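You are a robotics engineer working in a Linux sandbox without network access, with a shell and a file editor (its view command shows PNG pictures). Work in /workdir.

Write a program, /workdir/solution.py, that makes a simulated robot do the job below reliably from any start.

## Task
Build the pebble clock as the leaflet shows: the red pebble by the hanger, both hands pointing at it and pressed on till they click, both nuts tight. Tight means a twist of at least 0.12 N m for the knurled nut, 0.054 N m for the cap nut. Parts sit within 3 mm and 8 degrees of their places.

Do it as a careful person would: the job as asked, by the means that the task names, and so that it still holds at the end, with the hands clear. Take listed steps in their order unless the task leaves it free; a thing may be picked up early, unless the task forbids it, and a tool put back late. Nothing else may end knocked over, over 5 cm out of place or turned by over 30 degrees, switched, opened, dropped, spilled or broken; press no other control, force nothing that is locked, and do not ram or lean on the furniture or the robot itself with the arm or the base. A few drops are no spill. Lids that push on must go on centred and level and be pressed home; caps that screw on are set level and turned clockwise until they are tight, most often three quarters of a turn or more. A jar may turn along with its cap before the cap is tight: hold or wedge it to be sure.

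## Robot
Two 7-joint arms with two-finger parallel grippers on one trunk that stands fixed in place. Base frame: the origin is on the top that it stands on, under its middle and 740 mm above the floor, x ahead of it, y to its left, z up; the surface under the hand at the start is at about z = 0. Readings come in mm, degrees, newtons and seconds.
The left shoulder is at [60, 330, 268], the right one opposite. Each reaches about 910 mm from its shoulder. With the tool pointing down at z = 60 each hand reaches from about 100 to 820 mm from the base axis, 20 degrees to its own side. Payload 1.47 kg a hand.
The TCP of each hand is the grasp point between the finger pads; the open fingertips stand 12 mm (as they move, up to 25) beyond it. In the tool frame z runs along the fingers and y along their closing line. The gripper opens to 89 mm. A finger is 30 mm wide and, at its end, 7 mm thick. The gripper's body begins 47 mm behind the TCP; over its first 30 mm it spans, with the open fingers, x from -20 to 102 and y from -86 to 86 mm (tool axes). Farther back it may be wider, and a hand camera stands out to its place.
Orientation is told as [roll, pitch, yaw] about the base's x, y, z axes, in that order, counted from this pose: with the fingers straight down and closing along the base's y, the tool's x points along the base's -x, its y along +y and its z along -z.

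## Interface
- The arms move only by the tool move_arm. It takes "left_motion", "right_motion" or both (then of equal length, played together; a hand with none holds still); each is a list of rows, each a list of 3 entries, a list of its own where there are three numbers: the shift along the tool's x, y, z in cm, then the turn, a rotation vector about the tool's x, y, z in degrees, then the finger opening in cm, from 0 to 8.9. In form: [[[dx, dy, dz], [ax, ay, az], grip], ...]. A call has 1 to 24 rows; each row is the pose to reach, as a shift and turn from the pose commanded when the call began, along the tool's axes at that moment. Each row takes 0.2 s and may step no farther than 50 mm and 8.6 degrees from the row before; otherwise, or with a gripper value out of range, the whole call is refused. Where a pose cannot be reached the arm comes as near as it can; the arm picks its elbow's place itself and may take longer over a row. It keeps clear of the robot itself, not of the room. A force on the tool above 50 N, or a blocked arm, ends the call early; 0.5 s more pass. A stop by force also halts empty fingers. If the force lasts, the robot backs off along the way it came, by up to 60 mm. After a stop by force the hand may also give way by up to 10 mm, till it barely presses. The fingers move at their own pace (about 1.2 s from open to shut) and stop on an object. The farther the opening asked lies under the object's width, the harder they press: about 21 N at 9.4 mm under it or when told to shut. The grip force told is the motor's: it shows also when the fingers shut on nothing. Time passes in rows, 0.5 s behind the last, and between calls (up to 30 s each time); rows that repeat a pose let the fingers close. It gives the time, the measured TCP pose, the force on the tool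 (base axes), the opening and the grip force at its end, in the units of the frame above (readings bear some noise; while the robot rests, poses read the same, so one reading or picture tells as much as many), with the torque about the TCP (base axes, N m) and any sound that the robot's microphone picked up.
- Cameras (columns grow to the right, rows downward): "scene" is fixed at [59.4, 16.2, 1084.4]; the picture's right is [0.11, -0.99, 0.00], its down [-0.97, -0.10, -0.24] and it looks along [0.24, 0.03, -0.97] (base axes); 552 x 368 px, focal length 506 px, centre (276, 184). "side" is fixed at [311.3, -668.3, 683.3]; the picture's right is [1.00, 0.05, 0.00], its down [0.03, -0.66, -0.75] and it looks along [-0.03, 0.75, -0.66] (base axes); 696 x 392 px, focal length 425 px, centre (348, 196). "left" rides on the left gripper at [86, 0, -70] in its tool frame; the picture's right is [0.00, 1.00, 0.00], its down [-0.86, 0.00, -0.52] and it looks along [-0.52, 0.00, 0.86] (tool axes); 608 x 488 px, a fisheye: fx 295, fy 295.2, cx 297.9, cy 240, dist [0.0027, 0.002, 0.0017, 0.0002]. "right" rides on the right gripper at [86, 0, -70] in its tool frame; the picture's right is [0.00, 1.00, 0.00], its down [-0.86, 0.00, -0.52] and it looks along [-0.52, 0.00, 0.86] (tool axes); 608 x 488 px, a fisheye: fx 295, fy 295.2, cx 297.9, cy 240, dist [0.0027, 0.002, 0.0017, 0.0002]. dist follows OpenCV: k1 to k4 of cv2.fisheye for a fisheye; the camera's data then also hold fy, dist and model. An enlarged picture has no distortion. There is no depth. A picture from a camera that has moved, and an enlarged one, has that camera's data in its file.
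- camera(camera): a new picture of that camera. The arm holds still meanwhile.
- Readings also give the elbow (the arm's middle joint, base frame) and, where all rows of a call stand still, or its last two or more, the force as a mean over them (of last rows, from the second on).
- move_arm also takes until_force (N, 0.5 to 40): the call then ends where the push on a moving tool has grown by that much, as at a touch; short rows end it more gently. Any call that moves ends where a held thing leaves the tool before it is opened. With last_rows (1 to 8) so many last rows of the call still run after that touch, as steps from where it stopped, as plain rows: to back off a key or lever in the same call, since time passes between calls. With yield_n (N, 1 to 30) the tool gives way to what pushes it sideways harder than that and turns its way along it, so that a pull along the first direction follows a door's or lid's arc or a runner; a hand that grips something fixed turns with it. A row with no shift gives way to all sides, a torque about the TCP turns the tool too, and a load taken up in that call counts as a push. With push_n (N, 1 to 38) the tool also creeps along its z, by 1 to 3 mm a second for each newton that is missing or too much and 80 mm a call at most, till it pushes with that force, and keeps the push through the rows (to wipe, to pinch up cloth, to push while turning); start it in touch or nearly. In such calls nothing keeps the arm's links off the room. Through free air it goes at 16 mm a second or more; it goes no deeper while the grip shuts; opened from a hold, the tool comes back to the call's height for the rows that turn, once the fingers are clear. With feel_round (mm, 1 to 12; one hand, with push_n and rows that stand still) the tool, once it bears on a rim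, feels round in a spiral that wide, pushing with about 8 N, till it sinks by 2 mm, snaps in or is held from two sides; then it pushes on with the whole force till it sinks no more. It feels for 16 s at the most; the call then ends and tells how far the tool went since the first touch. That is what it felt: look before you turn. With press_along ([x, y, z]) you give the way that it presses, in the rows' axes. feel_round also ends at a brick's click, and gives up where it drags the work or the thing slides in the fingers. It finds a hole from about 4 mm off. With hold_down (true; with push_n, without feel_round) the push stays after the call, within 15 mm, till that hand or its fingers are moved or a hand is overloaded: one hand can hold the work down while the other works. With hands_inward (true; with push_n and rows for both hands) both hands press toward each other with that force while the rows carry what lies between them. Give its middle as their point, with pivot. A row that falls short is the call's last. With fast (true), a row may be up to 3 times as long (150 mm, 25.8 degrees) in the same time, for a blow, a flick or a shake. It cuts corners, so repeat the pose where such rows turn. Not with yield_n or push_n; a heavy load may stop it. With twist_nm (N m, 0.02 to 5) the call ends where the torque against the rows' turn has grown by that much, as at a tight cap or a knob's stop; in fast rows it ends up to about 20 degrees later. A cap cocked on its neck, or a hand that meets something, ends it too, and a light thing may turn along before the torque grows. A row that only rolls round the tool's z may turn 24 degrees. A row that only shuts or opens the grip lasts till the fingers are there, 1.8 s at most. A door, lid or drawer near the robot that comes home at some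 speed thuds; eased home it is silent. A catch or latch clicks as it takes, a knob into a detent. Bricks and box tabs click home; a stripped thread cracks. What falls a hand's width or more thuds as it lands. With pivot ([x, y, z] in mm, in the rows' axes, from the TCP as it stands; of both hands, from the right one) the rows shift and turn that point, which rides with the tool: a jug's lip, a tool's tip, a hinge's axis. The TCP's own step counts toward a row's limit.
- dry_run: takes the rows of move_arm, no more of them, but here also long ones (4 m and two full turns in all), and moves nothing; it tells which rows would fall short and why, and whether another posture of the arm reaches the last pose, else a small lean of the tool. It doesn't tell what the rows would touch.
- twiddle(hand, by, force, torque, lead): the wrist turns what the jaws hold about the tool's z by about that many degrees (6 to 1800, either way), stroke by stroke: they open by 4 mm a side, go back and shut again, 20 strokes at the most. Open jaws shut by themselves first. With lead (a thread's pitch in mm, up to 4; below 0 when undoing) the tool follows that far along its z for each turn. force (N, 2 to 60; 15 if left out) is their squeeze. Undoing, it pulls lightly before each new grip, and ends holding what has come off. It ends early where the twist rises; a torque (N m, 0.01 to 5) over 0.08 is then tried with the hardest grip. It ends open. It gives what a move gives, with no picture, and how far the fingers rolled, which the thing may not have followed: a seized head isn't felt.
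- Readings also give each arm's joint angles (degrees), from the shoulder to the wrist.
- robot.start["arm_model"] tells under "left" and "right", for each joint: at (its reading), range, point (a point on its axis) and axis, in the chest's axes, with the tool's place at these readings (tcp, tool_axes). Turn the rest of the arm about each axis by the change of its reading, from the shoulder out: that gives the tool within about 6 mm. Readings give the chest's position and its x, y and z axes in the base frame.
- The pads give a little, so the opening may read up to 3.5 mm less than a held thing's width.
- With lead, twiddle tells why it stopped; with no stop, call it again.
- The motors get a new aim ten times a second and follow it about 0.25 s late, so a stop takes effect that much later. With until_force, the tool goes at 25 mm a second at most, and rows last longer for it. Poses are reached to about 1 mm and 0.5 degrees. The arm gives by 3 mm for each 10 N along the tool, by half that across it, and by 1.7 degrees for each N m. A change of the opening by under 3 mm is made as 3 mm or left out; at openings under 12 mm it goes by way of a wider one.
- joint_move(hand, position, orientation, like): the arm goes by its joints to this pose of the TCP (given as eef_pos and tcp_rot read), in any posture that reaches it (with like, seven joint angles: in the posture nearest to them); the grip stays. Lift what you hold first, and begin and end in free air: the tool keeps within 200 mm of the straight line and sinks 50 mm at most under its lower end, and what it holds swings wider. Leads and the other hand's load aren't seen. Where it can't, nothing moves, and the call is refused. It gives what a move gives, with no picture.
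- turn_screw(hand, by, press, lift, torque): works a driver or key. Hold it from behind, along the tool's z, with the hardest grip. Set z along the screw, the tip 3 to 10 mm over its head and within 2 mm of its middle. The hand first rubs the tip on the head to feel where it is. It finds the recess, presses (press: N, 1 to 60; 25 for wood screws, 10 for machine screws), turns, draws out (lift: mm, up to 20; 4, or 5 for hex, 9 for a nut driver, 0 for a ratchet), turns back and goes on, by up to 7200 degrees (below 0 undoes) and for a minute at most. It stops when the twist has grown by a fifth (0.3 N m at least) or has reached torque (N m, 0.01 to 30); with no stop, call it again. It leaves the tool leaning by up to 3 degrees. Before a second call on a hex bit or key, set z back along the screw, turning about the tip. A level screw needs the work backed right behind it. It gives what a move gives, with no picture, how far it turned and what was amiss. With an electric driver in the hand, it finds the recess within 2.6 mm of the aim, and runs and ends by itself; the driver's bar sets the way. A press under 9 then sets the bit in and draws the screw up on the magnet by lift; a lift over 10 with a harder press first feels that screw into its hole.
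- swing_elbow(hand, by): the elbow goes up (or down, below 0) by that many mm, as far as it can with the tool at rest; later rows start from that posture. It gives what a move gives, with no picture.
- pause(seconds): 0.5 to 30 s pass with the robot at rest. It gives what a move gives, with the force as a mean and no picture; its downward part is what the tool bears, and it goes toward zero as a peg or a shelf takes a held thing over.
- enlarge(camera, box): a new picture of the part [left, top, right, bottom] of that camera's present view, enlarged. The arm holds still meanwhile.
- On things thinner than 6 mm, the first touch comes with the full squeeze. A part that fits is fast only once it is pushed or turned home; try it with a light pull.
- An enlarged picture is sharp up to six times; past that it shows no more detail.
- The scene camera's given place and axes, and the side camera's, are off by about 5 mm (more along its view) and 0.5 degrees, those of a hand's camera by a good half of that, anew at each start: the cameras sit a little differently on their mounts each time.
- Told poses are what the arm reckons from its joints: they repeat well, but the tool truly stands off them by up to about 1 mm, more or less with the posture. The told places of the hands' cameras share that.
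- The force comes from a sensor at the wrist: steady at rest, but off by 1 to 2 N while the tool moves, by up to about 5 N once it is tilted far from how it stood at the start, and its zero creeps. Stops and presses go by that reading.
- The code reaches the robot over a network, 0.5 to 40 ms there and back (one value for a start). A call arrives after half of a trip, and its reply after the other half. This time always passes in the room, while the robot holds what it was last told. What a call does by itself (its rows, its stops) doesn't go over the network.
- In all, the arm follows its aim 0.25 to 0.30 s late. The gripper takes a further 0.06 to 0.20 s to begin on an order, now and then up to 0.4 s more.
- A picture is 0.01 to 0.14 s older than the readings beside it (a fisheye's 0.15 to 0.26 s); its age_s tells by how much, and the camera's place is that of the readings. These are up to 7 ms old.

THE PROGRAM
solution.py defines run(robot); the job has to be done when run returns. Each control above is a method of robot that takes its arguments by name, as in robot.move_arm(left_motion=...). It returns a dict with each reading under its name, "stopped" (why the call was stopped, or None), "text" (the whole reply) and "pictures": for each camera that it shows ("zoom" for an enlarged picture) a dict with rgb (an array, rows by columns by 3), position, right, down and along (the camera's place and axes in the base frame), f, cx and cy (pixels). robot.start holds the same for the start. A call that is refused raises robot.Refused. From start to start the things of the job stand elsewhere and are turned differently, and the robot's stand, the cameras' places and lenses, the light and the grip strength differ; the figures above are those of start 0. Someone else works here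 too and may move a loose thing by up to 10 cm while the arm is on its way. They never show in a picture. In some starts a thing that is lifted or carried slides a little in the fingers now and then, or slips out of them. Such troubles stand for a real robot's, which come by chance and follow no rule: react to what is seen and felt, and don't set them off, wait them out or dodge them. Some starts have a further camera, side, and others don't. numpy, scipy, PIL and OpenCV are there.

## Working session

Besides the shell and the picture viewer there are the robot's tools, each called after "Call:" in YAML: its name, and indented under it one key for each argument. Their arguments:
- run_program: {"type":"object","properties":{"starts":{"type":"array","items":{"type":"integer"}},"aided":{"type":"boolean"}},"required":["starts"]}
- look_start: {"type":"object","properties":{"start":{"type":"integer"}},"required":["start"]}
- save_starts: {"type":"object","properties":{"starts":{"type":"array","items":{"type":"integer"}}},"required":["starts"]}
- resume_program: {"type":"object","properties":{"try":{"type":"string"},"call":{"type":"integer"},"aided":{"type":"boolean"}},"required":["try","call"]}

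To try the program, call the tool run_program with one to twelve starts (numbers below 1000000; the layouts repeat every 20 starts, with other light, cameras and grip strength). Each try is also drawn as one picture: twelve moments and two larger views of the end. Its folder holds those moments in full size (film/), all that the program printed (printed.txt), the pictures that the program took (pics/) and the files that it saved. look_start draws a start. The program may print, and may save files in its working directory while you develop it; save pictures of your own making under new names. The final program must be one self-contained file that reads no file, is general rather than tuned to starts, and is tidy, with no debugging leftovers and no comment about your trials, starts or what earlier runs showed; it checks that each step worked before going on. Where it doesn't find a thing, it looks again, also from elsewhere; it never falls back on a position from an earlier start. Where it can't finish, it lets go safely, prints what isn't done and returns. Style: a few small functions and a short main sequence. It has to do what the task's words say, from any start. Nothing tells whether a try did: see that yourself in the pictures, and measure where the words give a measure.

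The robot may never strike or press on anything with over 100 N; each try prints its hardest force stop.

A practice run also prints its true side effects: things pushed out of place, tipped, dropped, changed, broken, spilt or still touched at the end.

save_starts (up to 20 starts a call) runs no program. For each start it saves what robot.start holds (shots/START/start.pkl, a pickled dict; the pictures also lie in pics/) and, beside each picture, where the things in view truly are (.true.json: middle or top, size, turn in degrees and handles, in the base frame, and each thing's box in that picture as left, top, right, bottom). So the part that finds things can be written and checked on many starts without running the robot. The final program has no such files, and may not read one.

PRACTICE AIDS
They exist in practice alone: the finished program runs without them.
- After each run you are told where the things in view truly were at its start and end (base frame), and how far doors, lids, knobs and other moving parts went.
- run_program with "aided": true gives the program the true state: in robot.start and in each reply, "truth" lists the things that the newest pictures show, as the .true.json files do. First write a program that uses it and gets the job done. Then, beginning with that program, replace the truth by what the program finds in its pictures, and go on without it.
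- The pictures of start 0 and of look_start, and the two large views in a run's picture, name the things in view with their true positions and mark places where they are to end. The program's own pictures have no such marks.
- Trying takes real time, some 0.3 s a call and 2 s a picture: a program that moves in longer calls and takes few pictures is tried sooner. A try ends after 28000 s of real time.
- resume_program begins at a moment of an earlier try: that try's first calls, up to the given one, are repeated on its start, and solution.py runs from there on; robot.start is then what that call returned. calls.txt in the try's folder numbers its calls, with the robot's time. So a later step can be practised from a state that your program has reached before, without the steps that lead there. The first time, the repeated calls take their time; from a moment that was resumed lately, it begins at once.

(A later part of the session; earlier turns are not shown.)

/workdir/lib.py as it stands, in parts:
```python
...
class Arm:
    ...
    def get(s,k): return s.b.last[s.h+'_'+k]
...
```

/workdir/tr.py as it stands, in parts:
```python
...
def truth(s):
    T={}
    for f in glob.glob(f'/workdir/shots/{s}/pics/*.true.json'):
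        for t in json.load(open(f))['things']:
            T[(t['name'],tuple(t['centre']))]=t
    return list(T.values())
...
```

View /workdir/v/a.png

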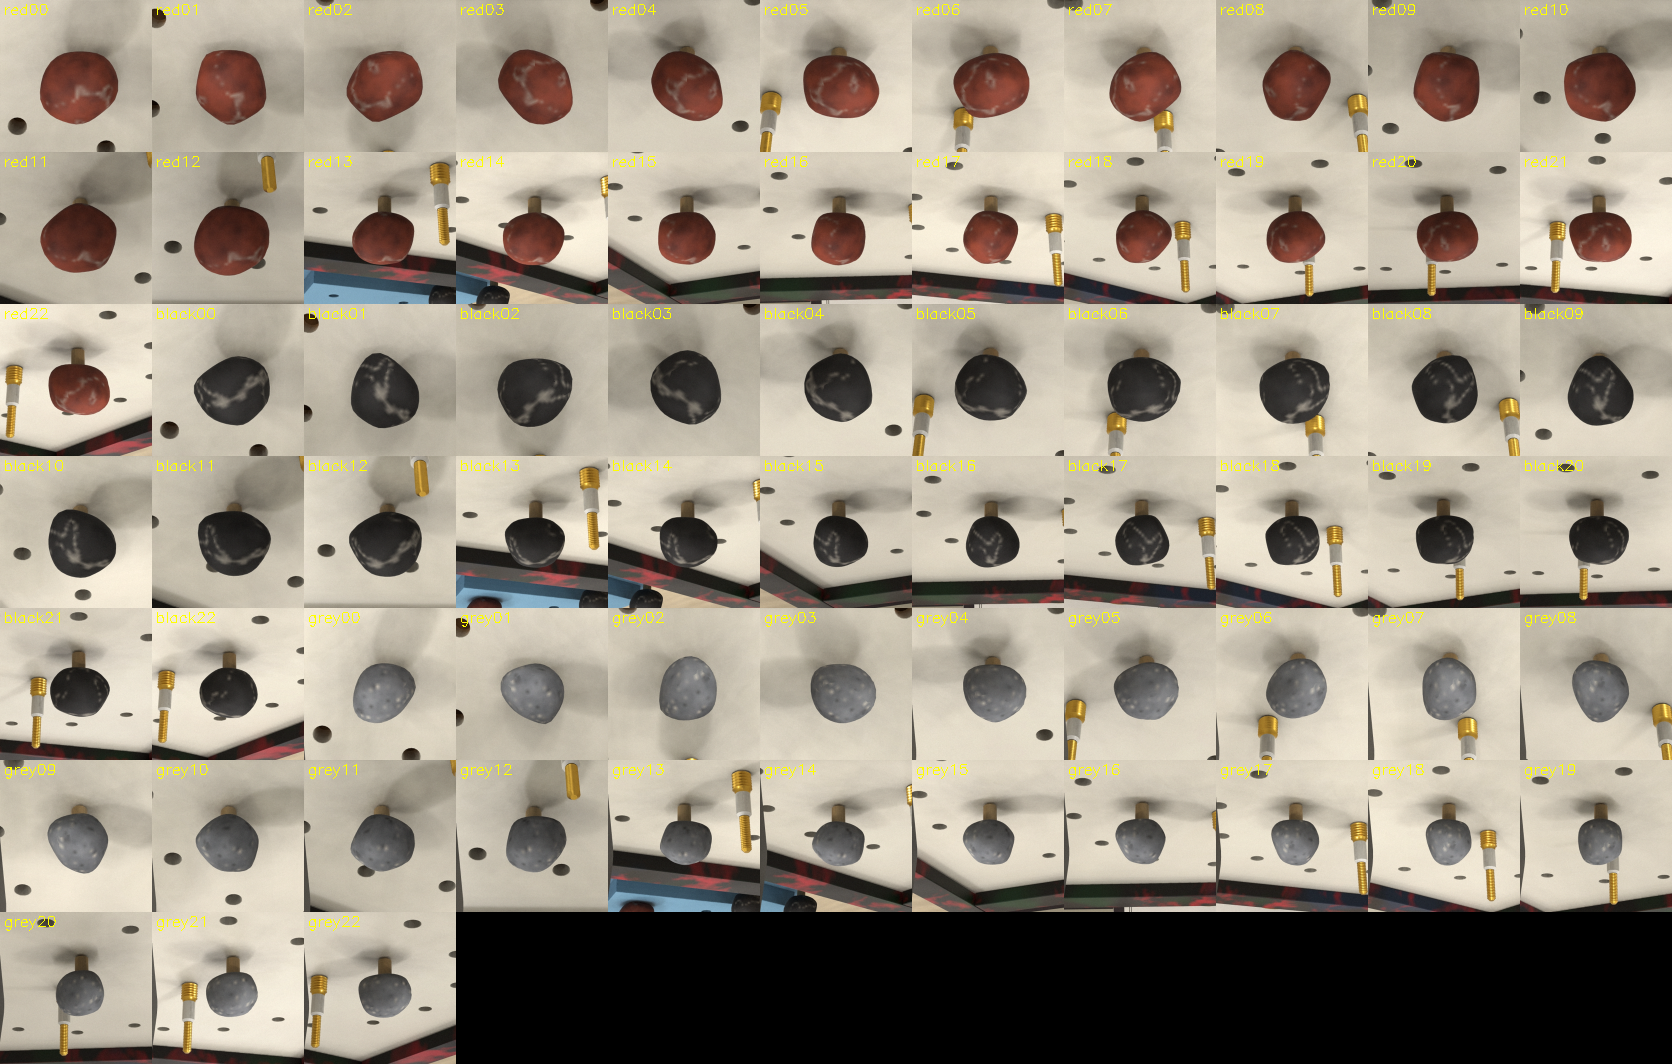

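```bash
cd /workdir && ls && cat lib.py && cat tr.py mont.py && nproc && free -g
```

```text
base.py
cal.py
e1.py
e10.py
e2.py
e3.py
e4.py
e5.py
e6.py
e7.py
e8.py
e9.py
lib.py
m1.py
mont.py
pics
runs
shots
solution.py
start0
tr.py
v
import numpy as np, cv2, time, pickle, traceback
from scipy.spatial.transform import Rotation as Rot
from scipy.optimize import least_squares
DOWN=np.diag([-1.,1.,-1.]); UP=np.array([0,0,1.])
def unit(v):
    v=np.asarray(v,float); return v/np.linalg.norm(v)
def rot(v): return Rot.from_rotvec(np.asarray(v,float),degrees=True).as_matrix()
def rv(R): return Rot.from_matrix(R).as_rotvec(degrees=True)
def rpy(r,p,y): return Rot.from_euler('xyz',[r,p,y],degrees=True).as_matrix()@DOWN
def tool(yaw,lean=0): return rpy(0,lean,yaw)   # lean>0 lifts the camera's side
def ring(c):
    a=np.radians(c[3]+30*np.arange(12))
    return np.c_[c[0]+68*np.cos(a),c[1]+68*np.sin(a),np.full(12,c[2])]
class View:
    def __init__(s,pic,mount,pose=None):
        s.rgb=pic['rgb']; s.f=pic['f']; s.c=np.array([pic['cx'],pic['cy']]); s.pose=pose
        A=np.array([pic['right'],pic['down'],pic['along']]).T
        u,_,v=np.linalg.svd(A); s.A0=u@v; s.p0=np.array(pic['position']); s.set(mount)
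    def set(s,m):
        s.p=s.p0+s.A0@m[:3]; s.A=s.A0@rot(m[3:6]); return s
    def px(s,P):
        d=(np.asarray(P,float)-s.p)@s.A
        return d[...,:2]/d[...,2:]*s.f+s.c
    def ray(s,u):
        u=(np.asarray(u,float)-s.c)/s.f
        d=np.concatenate([u,np.ones(u.shape[:-1]+(1,))],-1)@s.A.T
        return d/np.linalg.norm(d,axis=-1,keepdims=True)
    def on(s,u,z):
        d=s.ray(u); return s.p+d*((z-s.p[2])/d[...,2:])
def spots(v):
    g=v.rgb.astype(np.float32).mean(2)
    bg=cv2.morphologyEx(cv2.GaussianBlur(g,(0,0),1.5),cv2.MORPH_CLOSE,cv2.getStructuringElement(cv2.MORPH_ELLIPSE,(41,41)))
    q=cv2.GaussianBlur(g,(0,0),.8)/bg
    n,lab,stt,cen=cv2.connectedComponentsWithStats((q<.72).astype(np.uint8))
    return cen[1:][(stt[1:,4]>50)&(stt[1:,4]<900)]
class Arm:
    def __init__(s,b,h):
        s.b=b; s.h=h; s.robot=b.robot; s.grip=min(89,b.last[h+'_finger_gap']); s.mount=np.zeros(6)
        m=(b.robot.start.get('arm_model') or MODEL)[h]; s.m=m
        s.q0=np.array(m['at']); s.pts=np.array(m['point'])+[0,0,268]; s.ax=np.array([unit(a) for a in m['axis']])
        s.tcp0=np.array(m['tcp'])+[0,0,268]; s.R0=np.array(m['tool_axes']).T; s.lim=np.array(m['range'])
        s.side=1 if h=='left' else -1
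    def get(s,k): return s.b.last[s.h+'_'+k]
    def pose(s): return np.array(s.get('eef_pos'),float),rpy(*s.get('tcp_rot'))
    def fk(s,q):
        R=np.eye(3); t=np.zeros(3); P=[]; A=[]
        for p,a,d in zip(s.pts,s.ax,q-s.q0):
            P.append(R@p+t); A.append(R@a); S=rot(a*d); t=t+R@(p-S@p); R=R@S
        return R@s.tcp0+t,R@s.R0,np.array(P),np.array(A)
    def ik(s,p,R,q=None):
        base=s.pts[0]; az=np.degrees(np.arctan2(p[1]-base[1],p[0]-base[0]))
        if q is None:
            q=np.array([az*s.ax[0][2],0,0,110,0,60,0.]); S=s.fk(q)[1]
            q[6]=np.degrees(np.arctan2(np.cross(S[:,0],R[:,0])[2],S[:,0]@R[:,0]))*s.fk(q)[3][6][2]
        q=np.array(q,float); W=np.array([1,1,.05,1,1,1,1])
        for i in range(60):
            t,S,P,A=s.fk(q); e=np.r_[p-t,np.radians(rv(R@S.T))*200]
            if np.linalg.norm(e)<.05: return q
            J=np.r_[np.cross(A,t-P).T,A.T*200]
            dq=np.degrees(W*(J.T@np.linalg.solve((J*W)@J.T+30*np.eye(6),e)))
            q=np.clip(q+dq/max(1,abs(dq).max()/20),s.lim[:,0]+2,s.lim[:,1]-2)
    def jump(s,p,R,q=None):
        q=s.ik(np.array(p,float),R,q)
        k={} if q is None else dict(like=list(q))
        return s.b.call('joint_move',hand=s.h,position=[float(x) for x in p],orientation=list(Rot.from_matrix(R@DOWN).as_euler('xyz',degrees=True)),**k)
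    def go(s,p=None,R=None,grip=None,step=45,hold=0,**k):
        p0,R0=s.pose()
        p=p0 if p is None else np.asarray(p,float); R=R0 if R is None else R
        if grip is not None: s.grip=grip
        d=R0.T@(p-p0); a=rv(R0.T@R)
        n=int(max(1,np.ceil(np.linalg.norm(d)/step),np.ceil(np.linalg.norm(a)/8.3)))
        if n+hold>24:
            s.go((p+p0)/2,R0@rot(a/2),step=step,**k)
            return s.go(p,R,step=step,hold=hold,**k)
        return s.rows([(d*min(i,n)/n,a*min(i,n)/n) for i in range(1,n+1+hold)],**k)
    def rows(s,L,**k):
        return s.b.call('move_arm',**{s.h+'_motion':[[list(np.array(d)/10),list(np.array(a,float)),s.grip/10] for d,a in L]},**k)
    def still(s,n=2,grip=None,**k):
        if grip is not None: s.grip=grip
        return s.rows([([0,0,0],[0,0,0])]*n,**k)
    def by(s,d,**k):
        d=s.pose()[1].T@np.array(d,float); n=int(np.ceil(np.linalg.norm(d)/k.pop('step',20)))
        return s.rows([(d*i/n,[0,0,0]) for i in range(1,n+1)],**k)
    def exact(s,p,R=None,tol=0.35,**k):
        R=s.pose()[1] if R is None else R
        for i in range(5):
            r=s.go(p,R,hold=2,**k); q,S=s.pose()
            if np.linalg.norm((q-p)[:2])<tol and np.linalg.norm(rv(S.T@R))<.4: break
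        return r
    def look(s,P,rad):
        p,R=s.pose(); c=p+R@[86.5,0,-70]; d=(np.array(P)-c)@R
        x,y,z=d[1],-.857*d[0]-.516*d[2],-.516*d[0]+.857*d[2]
        r=max(np.hypot(x,y),1e-6); u=np.array([298,240])+295*np.arctan2(r,z)*np.array([x,y])/r
        w=295*rad/np.linalg.norm(d)
        box=np.clip(np.round(np.r_[u-w,u+w]),0,[608,488,608,488])
        z=s.b.call('enlarge',camera=s.h,box=[int(b) for b in box])['pictures']['zoom']
        return View(z,s.mount,s.pose())
    def st(s,r=None):
        r=r or s.b.last; h=s.h
        return '%s %s F%s M%s g%.1f/%.1f %s %s'%(r[h+'_eef_pos'],r[h+'_tcp_rot'],r[h+'_ft_force'],r[h+'_moment'],r[h+'_finger_gap'],r[h+'_grip_force'],'',[e[:110] for e in extra(r)])
class Bot:
    def __init__(s,robot):
        s.robot=robot; s.last=robot.start; s.L=Arm(s,'left'); s.R=Arm(s,'right')
    def call(s,name,**k):
        r=getattr(s.robot,name)(**k)
        if 'left_eef_pos' in r: s.last=r
        return r
def calibrate(a,C):
    V=[]
    for yaw,lean in ((-30,0),(-120,0),(-210,0),(-120,25),(-120,-20)):
        R=tool(yaw,lean); p=C-R[:,2]*115+R[:,0]*20
        a.jump(p,R); a.still(3); V.append(a.look(C,90))
    H=[spots(v) for v in V]
    def res(x):
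        out=[]
        for v,hh in zip(V,H):
            u=v.set(x[:6]).px(ring(x[6:])); d=np.linalg.norm(u[:,None]-hh[None],axis=2)
            out.append((u-hh[d.argmin(1)])*np.linalg.norm(v.p-x[6:9])/v.f)
        return np.array(out)
    best=min((least_squares(lambda x:np.r_[res(x).ravel(),x[:3]*.02],np.r_[np.zeros(6),C,y],loss='soft_l1',f_scale=.5) for y in (0,15)),key=lambda s:s.cost)
    r=res(best.x); print('cal',a.h,np.round(best.x,2).tolist(),np.round(np.median(r,1),2).tolist())
    a.mount=best.x[:6]; return best.x[6:]
def keep(n,v):
    cv2.imwrite(n+'.png',v.rgb[:,:,::-1]); pickle.dump(v.__dict__,open(n+'.pkl','wb'))
def load(f):
    v=View.__new__(View); v.__dict__.update(pickle.load(open(f,'rb'))); return v
def extra(r):
    return [l for l in r['text'].split('\n') if not l.startswith(('left_','right_','chest','clock','left joints','right joints'))]
def dial_truth(T):
    d=[t for t in T if t['name']=='clock dial'][0]; a=np.radians(d['yaw']+90)
    return np.array([d['centre'][0]-14.5*np.cos(a),d['centre'][1]-14.5*np.sin(a),37.]),d['yaw']+90
def run(robot):
    import contextlib
    t0=time.time()
    with open('log.txt','w') as f, contextlib.redirect_stdout(f):
        try: main(robot)
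        except Exception: traceback.print_exc(file=f)
        print('real',time.time()-t0)
MODEL={'left': {'at': [-71.32, -19.49, 47.52, 118.53, 14.73, 75.35, 150.73], 'range': [[-175.0, 175.0], [-116.0, 118.0], [-175.0, 175.0], [-3.0, 181.0], [-175.0, 175.0], [-95.0, 178.0], [-175.0, 175.0]], 'point': [[60.0, 330.0, 0.0], [60.0, 330.0, 0.0], [28.7, 237.4, 276.3], [76.1, 256.7, 288.1], [391.3, 410.8, 274.2], [391.3, 410.8, 274.2], [457.6, 448.0, 177.2]], 'axis': [[0.0, 0.0, -1.0], [-0.9473, 0.3204, 0.0], [0.1069, 0.316, -0.9427], [-0.417, 0.875, 0.246], [-0.844, -0.4732, 0.2524], [-0.4891, 0.8723, 0.0], [-0.0005, -0.0003, 1.0]], 'slides': [False, False, False, False, False, False, False], 'tcp': [457.7, 448.0, 27.4], 'tool_axes': [[-1.0, -0.0002, -0.0005], [-0.0002, 1.0, 0.0003], [0.0005, 0.0003, -1.0]]}, 'right': {'at': [31.05, 11.23, 11.17, 82.94, -2.16, 86.03, -137.88], 'range': [[-175.0, 175.0], [-116.0, 118.0], [-175.0, 175.0], [-3.0, 181.0], [-175.0, 175.0], [-95.0, 178.0], [-175.0, 175.0]], 'point': [[60.0, -330.0, 0.0], [60.0, -330.0, 0.0], [108.9, -300.6, 287.4], [146.9, -265.8, 277.4], [406.1, -35.0, 331.0], [406.1, -35.0, 331.0], [462.5, 16.0, 234.0]], 'axis': [[0.0, 0.0, 1.0], [-0.5158, 0.8567, 0.0], [0.1668, 0.1005, 0.9809], [-0.6688, 0.7425, 0.0377], [0.7395, 0.6696, -0.0691], [-0.6712, 0.7413, 0.0001], [0.0001, 0.0002, -1.0]], 'slides': [False, False, False, False, False, False, False], 'tcp': [462.5, 16.0, 84.2], 'tool_axes': [[-1.0, -0.0008, -0.0001], [-0.0008, 1.0, 0.0002], [0.0001, 0.0002, -1.0]]}}
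def tr(b,P,r=25):
    T=[t for t in b.last.get('truth',[]) if np.linalg.norm(np.array(t['centre'])-P)<r and 'dial' not in t['name']]
    return [(t['name'][:4],t['centre'],t['yaw'],t['tilt'],t['foot_top_z']) for t in T]
def named(T,n): return [t for t in T if t['name']==n][0]
def viewpose(P,az,el,d):
    R=tool(az+180,np.clip(el-49,-22,15)); a,e=np.radians([az,el])
    c=np.array(P)+d*np.array([np.cos(a)*np.cos(e),np.sin(a)*np.cos(e),np.sin(e)])
    return c-R@[86.5,0,-70],R
import json,glob
def truth(s):
    T={}
    for f in glob.glob(f'/workdir/shots/{s}/pics/*.true.json'):
        for t in json.load(open(f))['things']:
            T[(t['name'],tuple(t['centre']))]=t
    return list(T.values())
if __name__=='__main__':
  for s in range(20):
    print('--',s)
    g=[]
    for t in sorted(truth(s),key=lambda t:t['name']):
        if t['size']==[22.0, 19.0, 26.0] and t['tilt']==0: g.append(t['centre']); continue
        print('  ',t['name'][:7],[int(x) for x in t['centre']],[int(x) for x in t['size']],int(t['yaw']),t['tilt'],[int(x) for x in t['foot_top_z']],{k:v for k,v in t.items() if k not in('name','centre','size','yaw','tilt','foot_top_z','box')} or '')
    import numpy as np
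    print('   grey',len(g),np.min(g,0),np.max(g,0))
import sys,cv2,numpy as np
def mont(files,out,cols=2,scale=1.0,label=True):
    ims=[]
    for f in files:
        im=cv2.imread(f) if isinstance(f,str) else f
        if scale!=1: im=cv2.resize(im,None,fx=scale,fy=scale,interpolation=cv2.INTER_CUBIC if scale>1 else cv2.INTER_AREA)
        else: im=im.copy()
        if label and isinstance(f,str): cv2.putText(im,f.split('/')[-1][:-4],(3,14),0,0.5,(0,255,255),1)
        ims.append(im)
    h=max(i.shape[0] for i in ims); w=max(i.shape[1] for i in ims)
    rows=(len(ims)+cols-1)//cols
    M=np.zeros((rows*h,cols*w,3),np.uint8)
    for k,i in enumerate(ims):
        M[k//cols*h:k//cols*h+i.shape[0],k%cols*w:k%cols*w+i.shape[1]]=i
    cv2.imwrite(out,M)
if __name__=='__main__':
    mont(sys.argv[4:],sys.argv[1],int(sys.argv[2]),float(sys.argv[3]))
2
               total        used        free      shared  buff/cache   available
Mem:               3           0           3           0           0           3
Swap:              0           0           0
```

```bash
cd /workdir && cat e10.py && ls runs/012_start9 | head -30 && cat runs/012_start9/log.txt | tail -30 && python3 -c "import numpy, scipy, cv2, PIL; print(numpy.__version__, scipy.__version__, cv2.__version__, PIL.__version__)"
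```

```text
def main(robot):
    b=Bot(robot); L,R=b.L,b.R
    T=robot.start['truth']; C,dyaw=dial_truth(T)
    R.go([330,-100,260]); D=calibrate(R,C)
    R.jump([300,-560,280],tool(-90)); DL=calibrate(L,C); L.jump([300,500,280],tool(-90))
    S=np.array([D[0]-10,D[1]-36,34.])
    for name,A,P in (('red',R,[349.3,-199,24]),('black',R,[458,-239,14]),('grey',L,[264,254,23])):
        P=np.array(P,float)
        A.jump(P+[0,0,110],tool(-90)); A.still(3,grip=36); A.still(3)
        A.exact([P[0],P[1],70]); A.exact([P[0],P[1],P[2]+25]); A.still(1,grip=10)
        A.by([0,0,20]); A.go([P[0],P[1],130]); A.jump([S[0],S[1],130],tool(-90)); A.exact([S[0],S[1],78])
        A.by([0,0,-10],until_force=2,step=1); print(A.st()); A.still(1,grip=36); A.by([0,0,60]); A.still(3,grip=89)
        Q=S+[0,0,16]
        if A is L: L.jump([300,500,280],tool(-90))
        k=0
        for el,d,azs in ((70,190,(90,170,250,330)),(45,200,range(330,80,-30)),(22,250,range(110,315,22))):
            for az in azs:
                p,M=viewpose(Q,az,el,d)
                if R.ik(p,M) is None: print('no',az,el); continue
                try: R.jump(p,M)
                except robot.Refused as e: print(az,el,e); continue
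                R.still(3); keep('%s%02d'%(name,k),R.look(Q,22)); k+=1
        print(name,tr(b,Q))
        if A is R:
            R.jump([S[0],S[1],130],tool(-90)); R.still(3,grip=36); R.exact([S[0],S[1],73]); R.still(1,grip=10); R.by([0,0,60])
            R.jump([P[0],P[1],130],tool(-90)); R.exact([P[0],P[1],P[2]+40]); R.by([0,0,-15],until_force=3); R.still(1,grip=36); R.by([0,0,80]); R.jump([300,-560,280],tool(-90))
black00.pkl
black00.png
black01.pkl
black01.png
black02.pkl
black02.png
black03.pkl
black03.png
black04.pkl
black04.png
black05.pkl
black05.png
black06.pkl
black06.png
black07.pkl
black07.png
black08.pkl
black08.png
black09.pkl
black09.png
black10.pkl
black10.png
black11.pkl
black11.png
black12.pkl
black12.png
black13.pkl
black13.png
black14.pkl
black14.png
cal right [-1.54, -2.81, -4.28, 0.32, 0.05, -0.01, 325.68, 37.9, 33.01, -0.44] [[0.01, 0.05], [0.05, 0.04], [0.01, 0.02], [0.03, -0.04], [-0.09, -0.08]]
cal left [1.68, 1.07, -2.63, -0.14, 0.05, 0.46, 326.33, 37.22, 33.91, -0.77] [[-0.04, 0.03], [0.08, 0.02], [0.02, 0.05], [-0.07, -0.04], [-0.01, -0.06]]
[315.9, 2.9, 73.1] [0.0, -0.1, -89.8] F[0.0, -0.4, 0.5] M[0.03, 0.02, 0.0] g25.8/27.8  ['stopped in row 7 (right hand): the force on the tool changed by as much as was asked; the commanded pose now l']
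red [('pegg', [315.0, 2.0, 48.0], -152.0, 0, [34.0, 63.0])]
[315.8, 2.2, 73.3] [0.1, -0.1, -89.8] F[-0.1, 0.1, 0.8] M[-0.02, 0.0, 0.01] g24.3/27.8  ['stopped in row 7 (right hand): the force on the tool changed by as much as was asked; the commanded pose now l']
black [('pegg', [316.0, 1.0, 48.0], 16.0, 0, [34.0, 62.0])]
[315.6, 1.6, 71.6] [0.0, 0.0, -90.1] F[-0.2, 0.1, 0.6] M[-0.03, -0.04, -0.02] g20.9/27.3  ['stopped in row 7 (left hand): the force on the tool changed by as much as was asked; the commanded pose now li']
grey [('pegg', [315.0, 1.0, 47.0], 44.0, 0, [34.0, 60.0])]
real 216.56315350532532
2.3.5 1.16.1 4.12.0 12.3.0
```

```bash
cd /workdir && python3 mont.py v/a.png 8 0.3 runs/012_start9/red*.png && python3 mont.py v/b.png 8 0.3 runs/012_start9/black*.png runs/012_start9/grey*.png && python3 mont.py v/c.png 2 1.4 start0/pics/000_scene.png start0/pics/000_side.png
```

```text
(no output)
```

View /workdir/v/a.png

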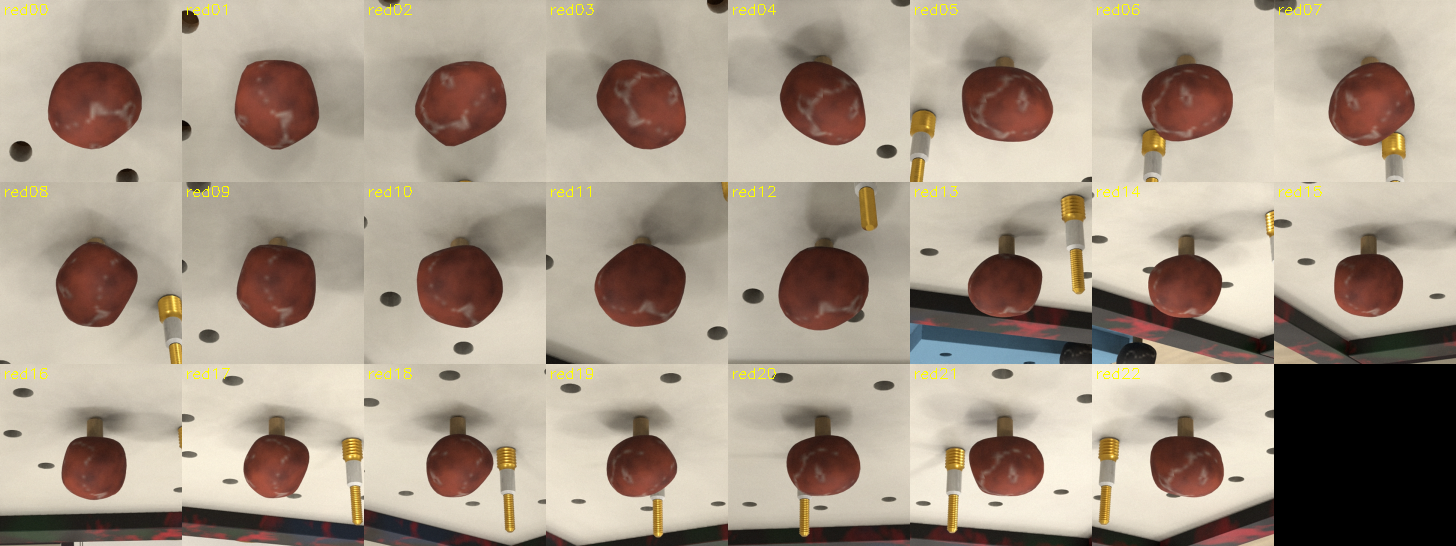

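View /workdir/v/b.png

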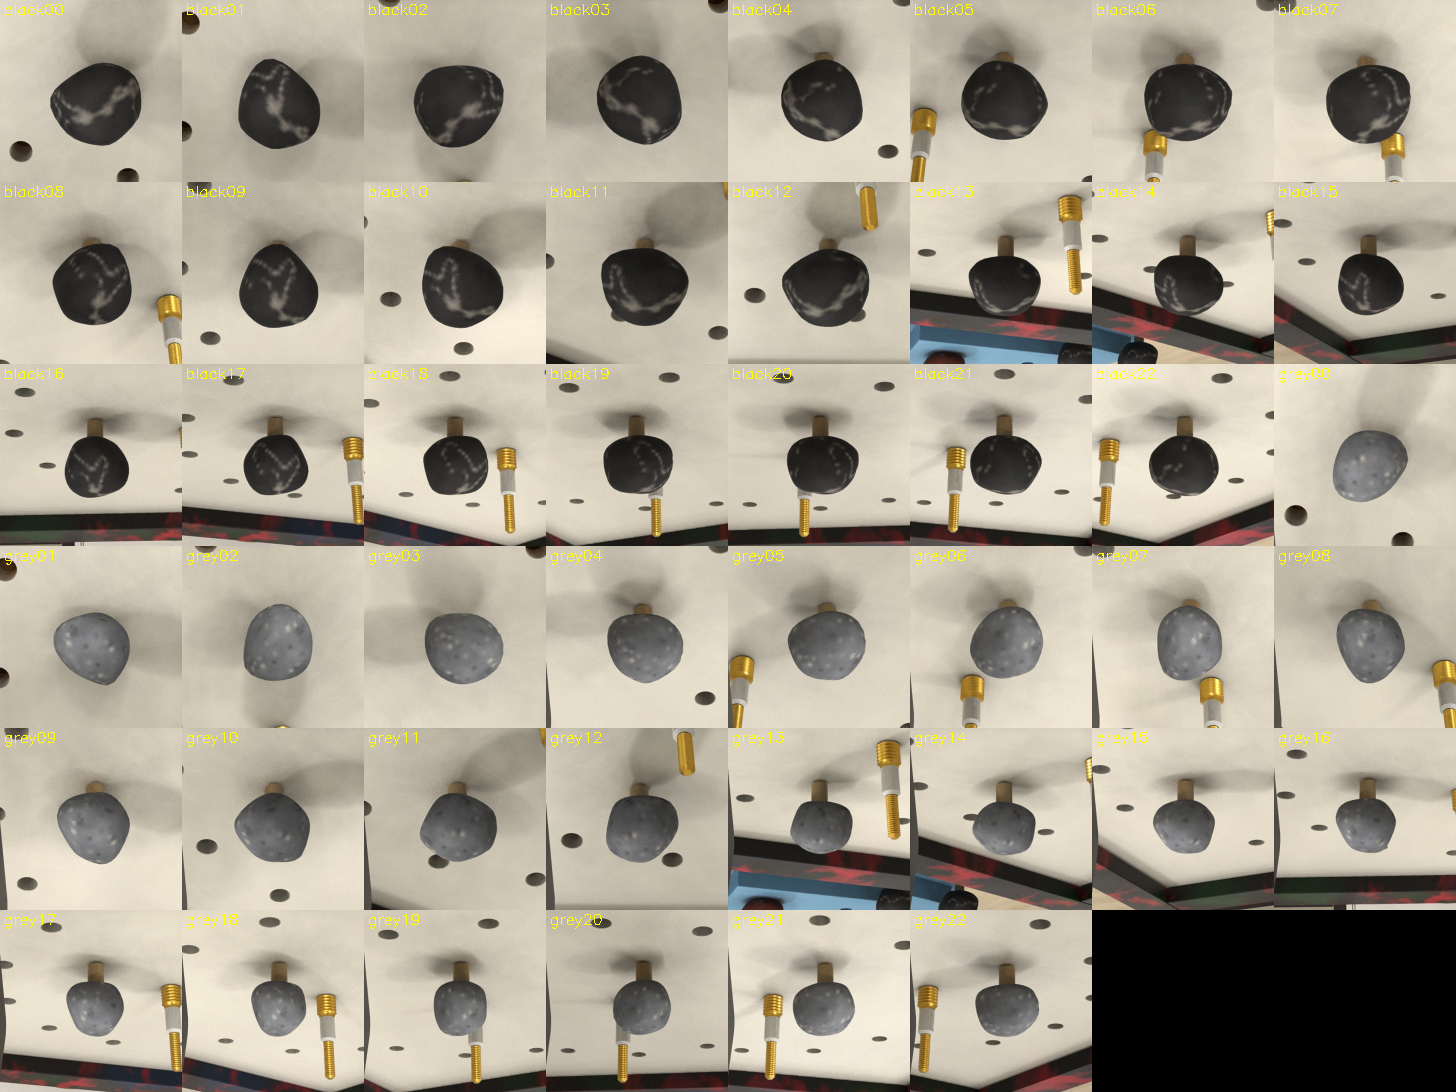

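View /workdir/v/c.png

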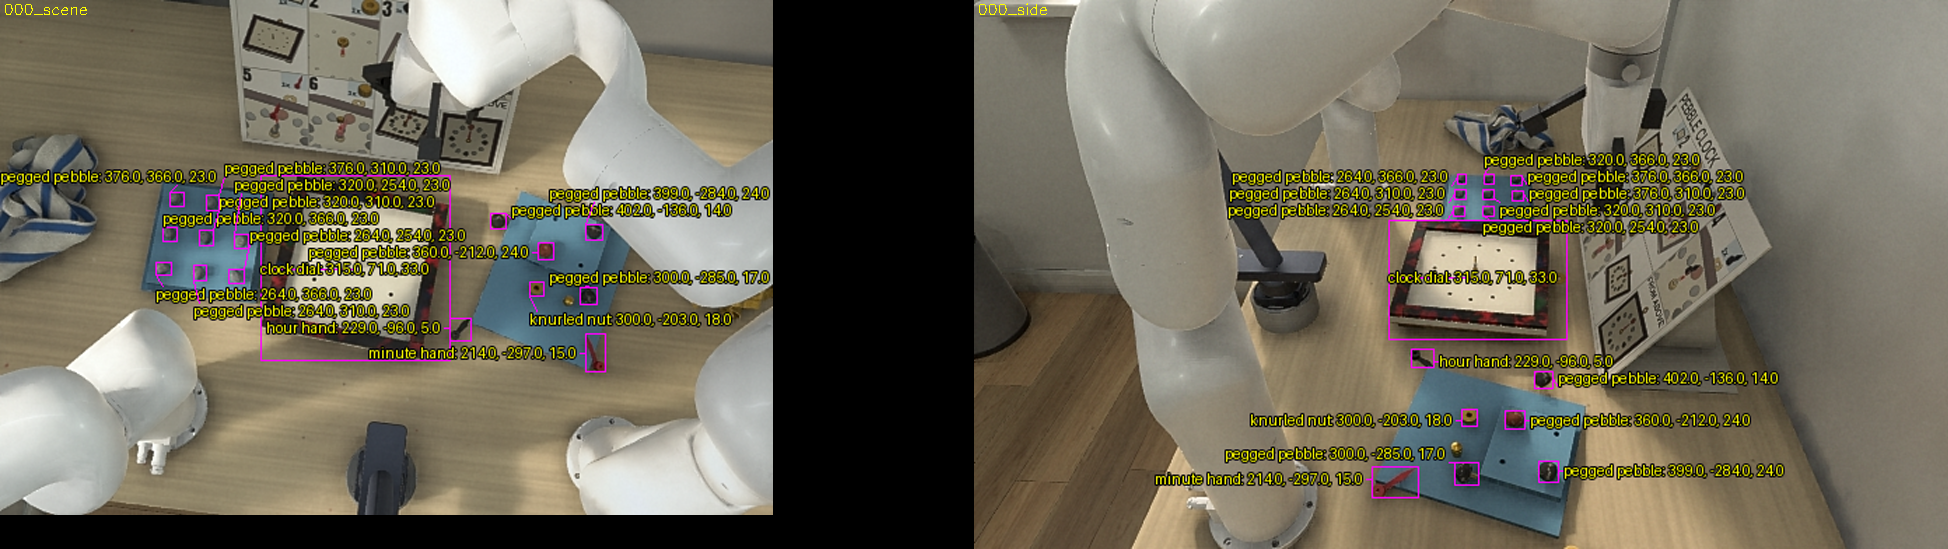

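```bash
cd /workdir && python3 - <<'E'
from tr import truth
import numpy as np
for s in range(20):
    o=[]
    for t in sorted(truth(s),key=lambda t:(t['name'],t['size'])):
        if t['size']==[22.0, 19.0, 26.0] and t['tilt']==0: continue
        n={'clock dial':'D','hour hand':'H','minute hand':'M','knurled nut':'K'}.get(t['name'],'r' if t['size'][0]>25.5 else 'b' if t['size'][0]>23 else 'g')
        o.append('%s(%d,%d,%d|%d%s)'%(n,*t['centre'],t['yaw'],'' if not t['tilt'] else '|t%d'%t['tilt']))
    print(s,' '.join(o))
E
cat e9.py; cat e8.py; ls runs
```

```text
0 D(315,71,33|-95) H(229,-96,5|-125) K(300,-203,18|74) M(214,-297,15|-55|t26) b(300,-285,17|76|t66) b(402,-136,14|-154) b(399,-284,24|-113) r(360,-212,24|-168)
1 D(228,94,33|70) H(228,-106,13|-26) K(240,-158,18|90) M(228,-322,5|127) b(299,-210,24|14) b(393,-159,14|136) b(405,-235,14|7) r(311,-72,14|-39|t160)
2 D(237,38,33|-82) H(185,-123,6|-2|t90) K(240,-208,18|90) M(184,-389,5|136) b(300,-260,24|14) b(321,-154,22|-167) b(430,-248,14|-26) r(300,-200,24|-152)
3 D(341,68,33|-95) H(227,-155,13|-60) K(281,-226,18|86) M(244,-332,13|-96) b(336,-282,24|9) b(417,-111,14|42) b(480,-230,14|42) r(341,-223,24|-157)
4 D(306,75,33|-90) H(300,-94,5|85) K(290,-208,18|90) M(205,-355,5|95) b(350,-260,24|14) b(425,-61,10|-48|t86) b(476,-228,14|-66) r(350,-200,24|-152)
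5 D(326,55,33|-85) H(215,-104,5|-80) K(290,-208,18|90) M(230,-367,5|173) b(349,-260,24|14) b(444,-192,14|-139) b(496,-234,14|-3|t119) r(349,-200,24|-152)
6 D(332,36,33|-100) H(103,-77,5|23) K(285,-228,18|102) M(202,-336,9|70|t11) b(354,-266,24|26) b(404,-138,22|-125) b(409,-255,24|-86) r(342,-208,24|-141)
7 D(281,-6,33|-10) H(169,-209,13|-65) K(240,-258,18|90) M(62,-188,5|-48) b(299,-310,24|14) b(413,-211,14|98) b(411,-320,14|-143) r(287,-149,11|21|t64)
8 D(336,56,33|-91) H(254,-121,9|42|t20) K(274,-205,18|85) M(191,-333,9|135|t12) b(329,-262,24|9) b(474,-202,14|71) b(504,-254,14|-173) r(334,-202,24|-157)
9 D(341,37,33|-91) H(241,-125,10|-17|t15) K(290,-208,18|90) M(290,-396,5|-93) b(350,-260,24|14) b(421,-158,22|92) b(458,-240,14|17) r(350,-200,24|-152)
10 D(296,48,33|-92) H(203,-142,6|95|t90) K(298,-224,18|86) M(226,-308,13|-81) b(353,-281,24|9) b(401,-106,14|96) b(456,-306,14|55) r(358,-221,24|-157)
11 D(270,40,33|82) H(239,-130,10|108|t30) K(290,-208,18|90) M(180,-375,5|39) b(308,-249,22|-17) b(461,-214,14|-148) b(478,-269,14|93) r(349,-200,24|-152)
12 D(307,40,33|-89) H(237,-116,5|69) K(290,-208,18|90) M(341,-368,5|157) b(349,-260,24|14) b(398,-147,22|-104) b(454,-225,14|-64) r(349,-200,24|-152)
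13 D(294,50,33|-87) H(108,-129,5|154) K(313,-223,18|95) M(175,-240,5|34) b(377,-269,24|19) b(423,-110,14|2) b(434,-263,24|-92) r(372,-209,24|-147)
14 D(326,30,33|8) H(242,-160,13|-1) K(290,-208,18|90) M(268,-430,5|-173) b(349,-260,24|14) b(465,-180,14|-19) b(446,-267,14|-90) r(349,-200,24|-152)
15 D(317,50,33|-88) H(158,-108,5|116) K(283,-224,18|92) M(203,-361,10|-10|t10) b(344,-274,24|16) b(438,-162,14|-158) b(483,-250,14|-47) r(260,-123,14|41|t173)
16 D(333,68,33|-88) H(154,-77,5|-66) K(292,-226,18|93) M(254,-357,10|12|t11) b(354,-275,24|17) b(467,-73,10|-81|t58) b(458,-253,14|51) r(351,-215,24|-149)
17 D(298,44,33|-94) H(130,-171,5|141) K(290,-208,18|90) M(255,-302,13|-90) b(350,-260,24|14) b(470,-119,14|-160) b(463,-294,9|124|t71) r(350,-200,24|-152)
18 D(318,14,33|-90) H(161,-167,5|-52) K(290,-258,18|90) M(252,-436,5|80) b(349,-310,24|14) b(441,-190,14|98) b(463,-299,14|-172) r(349,-250,24|-152)
19 D(317,106,33|173) H(189,-101,13|-114|t25) K(271,-151,18|93) M(278,-337,5|93) b(330,-205,24|12) b(464,-126,14|-74) b(387,-207,24|-99) r(298,-156,17|62|t64)
def main(robot):
    b=Bot(robot); L,R=b.L,b.R
    T=robot.start['truth']; C,dyaw=dial_truth(T)
    R.go([330,-100,260]); D=calibrate(R,C)
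    R.jump([350,-300,200],tool(-90)); calibrate(L,C)
    L.jump([D[0],D[1]+150,125],tool(-90,-40))
    N=np.array(named(T,'knurled nut')['centre'])
    R.jump(N+[0,0,110],tool(-90)); R.still(3,grip=35); R.still(3)
    v=R.look(N,25)
    hsv=cv2.cvtColor(v.rgb,cv2.COLOR_RGB2HSV); m=((hsv[...,0]>12)&(hsv[...,0]<26)&(hsv[...,1]>120)).astype(np.uint8)
    c=max(cv2.findContours(m,cv2.RETR_EXTERNAL,cv2.CHAIN_APPROX_NONE)[0],key=cv2.contourArea)[:,0]
    (x,y),r=cv2.minEnclosingCircle(v.on(c,22)[:,:2].astype(np.float32)); print('nut',x,y,r)
    R.exact([x,y,60]); R.exact([x,y,16+24.5])
    R.still(1,grip=10)
    R.by([0,0,20]); R.go([x,y,120])
    R.exact([D[0],D[1],71+24])
    R.by([0,0,-40],until_force=4); print(R.st())
    R.still(5,push_n=5); print(R.st())
    t0=time.time()
    for i in range(4):
        r=b.call('twiddle',hand='right',by=1800,force=20,torque=0.18,lead=1.25); print(R.st(),r['clock'],time.time()-t0)
        if r['stopped']: break
    R.by([0,0,70])
    for k,(n,off,zs) in enumerate((('hour hand',15.5,42),('minute hand',23.5,51))):
        t=named(T,n); a=t['yaw']+90; u=np.array([np.cos(np.radians(a)),np.sin(np.radians(a)),0]); P=np.array(t['centre'])-off*u
        flip=0; yaw=(a+230)%360-230
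        if yaw>10: yaw-=180; flip=180
        R.jump(P+[0,0,110],tool(yaw)); R.still(3,grip=30); R.still(3)
        keep('a%d'%k,R.look(P+u*off,40))
        R.exact([P[0],P[1],60]); R.exact([P[0],P[1],2+25]); R.still(1,grip=4); print(R.st())
        R.by([0,0,20]); R.go([P[0],P[1],120]); 
        R.jump([D[0],D[1]-20,110],tool(-180+flip)); R.still(3)
        keep('b%d'%k,L.look([D[0]-off*(1 if flip==0 else -1)*0,D[1]-20,87],50)); keep('c%d'%k,R.look([D[0],D[1]-20,87],50))
        R.jump([D[0],D[1],110],tool(dyaw-flip)); R.exact([D[0],D[1],70+27]); print(R.st())
        keep('d%d'%k,R.look([D[0],D[1],70],40))
        for i in range(3):
            R.by([0,0,zs+27-R.pose()[0][2]-3],until_force=4,step=5); print('down',R.st())
        keep('e%d'%k,L.look([D[0],D[1],50],40))
        R.still(10,push_n=12); print('push',R.st())
        R.still(10,push_n=25); print('push',R.st())
        R.still(1,grip=25); R.by([0,0,50]); R.still(2)
        keep('f%d'%k,L.look([D[0],D[1],50],50)); print(tr(b,D[:3],50))
    pickle.dump((D,L.mount,R.mount),open('cal.pkl','wb'))
def tr(b,P):
    T=[t for t in b.last.get('truth',[]) if np.linalg.norm(np.array(t['centre'])-P)<25 and 'dial' not in t['name']]
    return [(t['centre'],t['yaw'],t['tilt']) for t in T]
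def main(robot):
    b=Bot(robot); L,R=b.L,b.R
    D=np.array([325.6,37.94,33.34,29.16]); R.mount=np.array([-0.53, -2.7, -4.57, 0.3, -0.23, 0.32]); L.mount=np.array([0.61, 1.15, -2.61, -0.14, 0.39, 0.03])
    H=ring(D)
    R.go([330,-100,260])
    L.jump([326,190,125],tool(-90,-40))
    for k,(P,tip,hole,off,feel) in enumerate([([458,-239,14],14,8,0,0),([349.5,-199,24],24,10,1.2,0),([349.5,-259,24],24,6,2.5,4),([421,-157,22],22,4,1.5,3)]):
        P=np.array(P,float)
        R.jump(P+[0,0,110],tool(-90)); R.still(3,grip=36); R.still(3)
        keep('a%d'%k,R.look(P,22)); print(k,'before',tr(b,P))
        R.exact([P[0],P[1],70]); R.exact([P[0],P[1],tip+24]); 
        R.still(1,grip=10); print(R.st())
        keep('b%d'%k,R.look(P,22)); print('gripped',tr(b,P))
        R.by([0,0,20]); R.go([P[0],P[1],120]); print(R.st())
        h=H[hole]; az=np.degrees(np.arctan2(h[1]-D[1],h[0]-D[0])); yaw=(az+90+200)%180-200
        R.jump([326,-20,120],tool(-90)); R.still(3)
        keep('c%d'%k,L.look([326,-20,95],25)); keep('d%d'%k,R.look([326,-20,95],22)); print('held',tr(b,np.array([326,-20,96])))
        R.jump([h[0]+off,h[1],100],tool(yaw)); R.exact([h[0]+off,h[1],76]); print(R.st())
        keep('e%d'%k,R.look(h+[0,0,12],22))
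        R.by([0,0,-14],until_force=5); print('down',R.st())
        if feel: R.still(5,push_n=10,feel_round=feel); print('feel',R.st())
        else: R.still(10,push_n=10); print('push',R.st())
        R.still(1,grip=32); R.by([0,0,50]); R.still(2)
        keep('f%d'%k,R.look(h+[0,0,8],22)); print('end',h.round(1),tr(b,h))
002_start9
003_start9
004_start0
004_start1
004_start10
004_start15
004_start7
005_start9
006_start9
007_start9
008_start9
009_start9
010_start9
011_start12
012_start9
```

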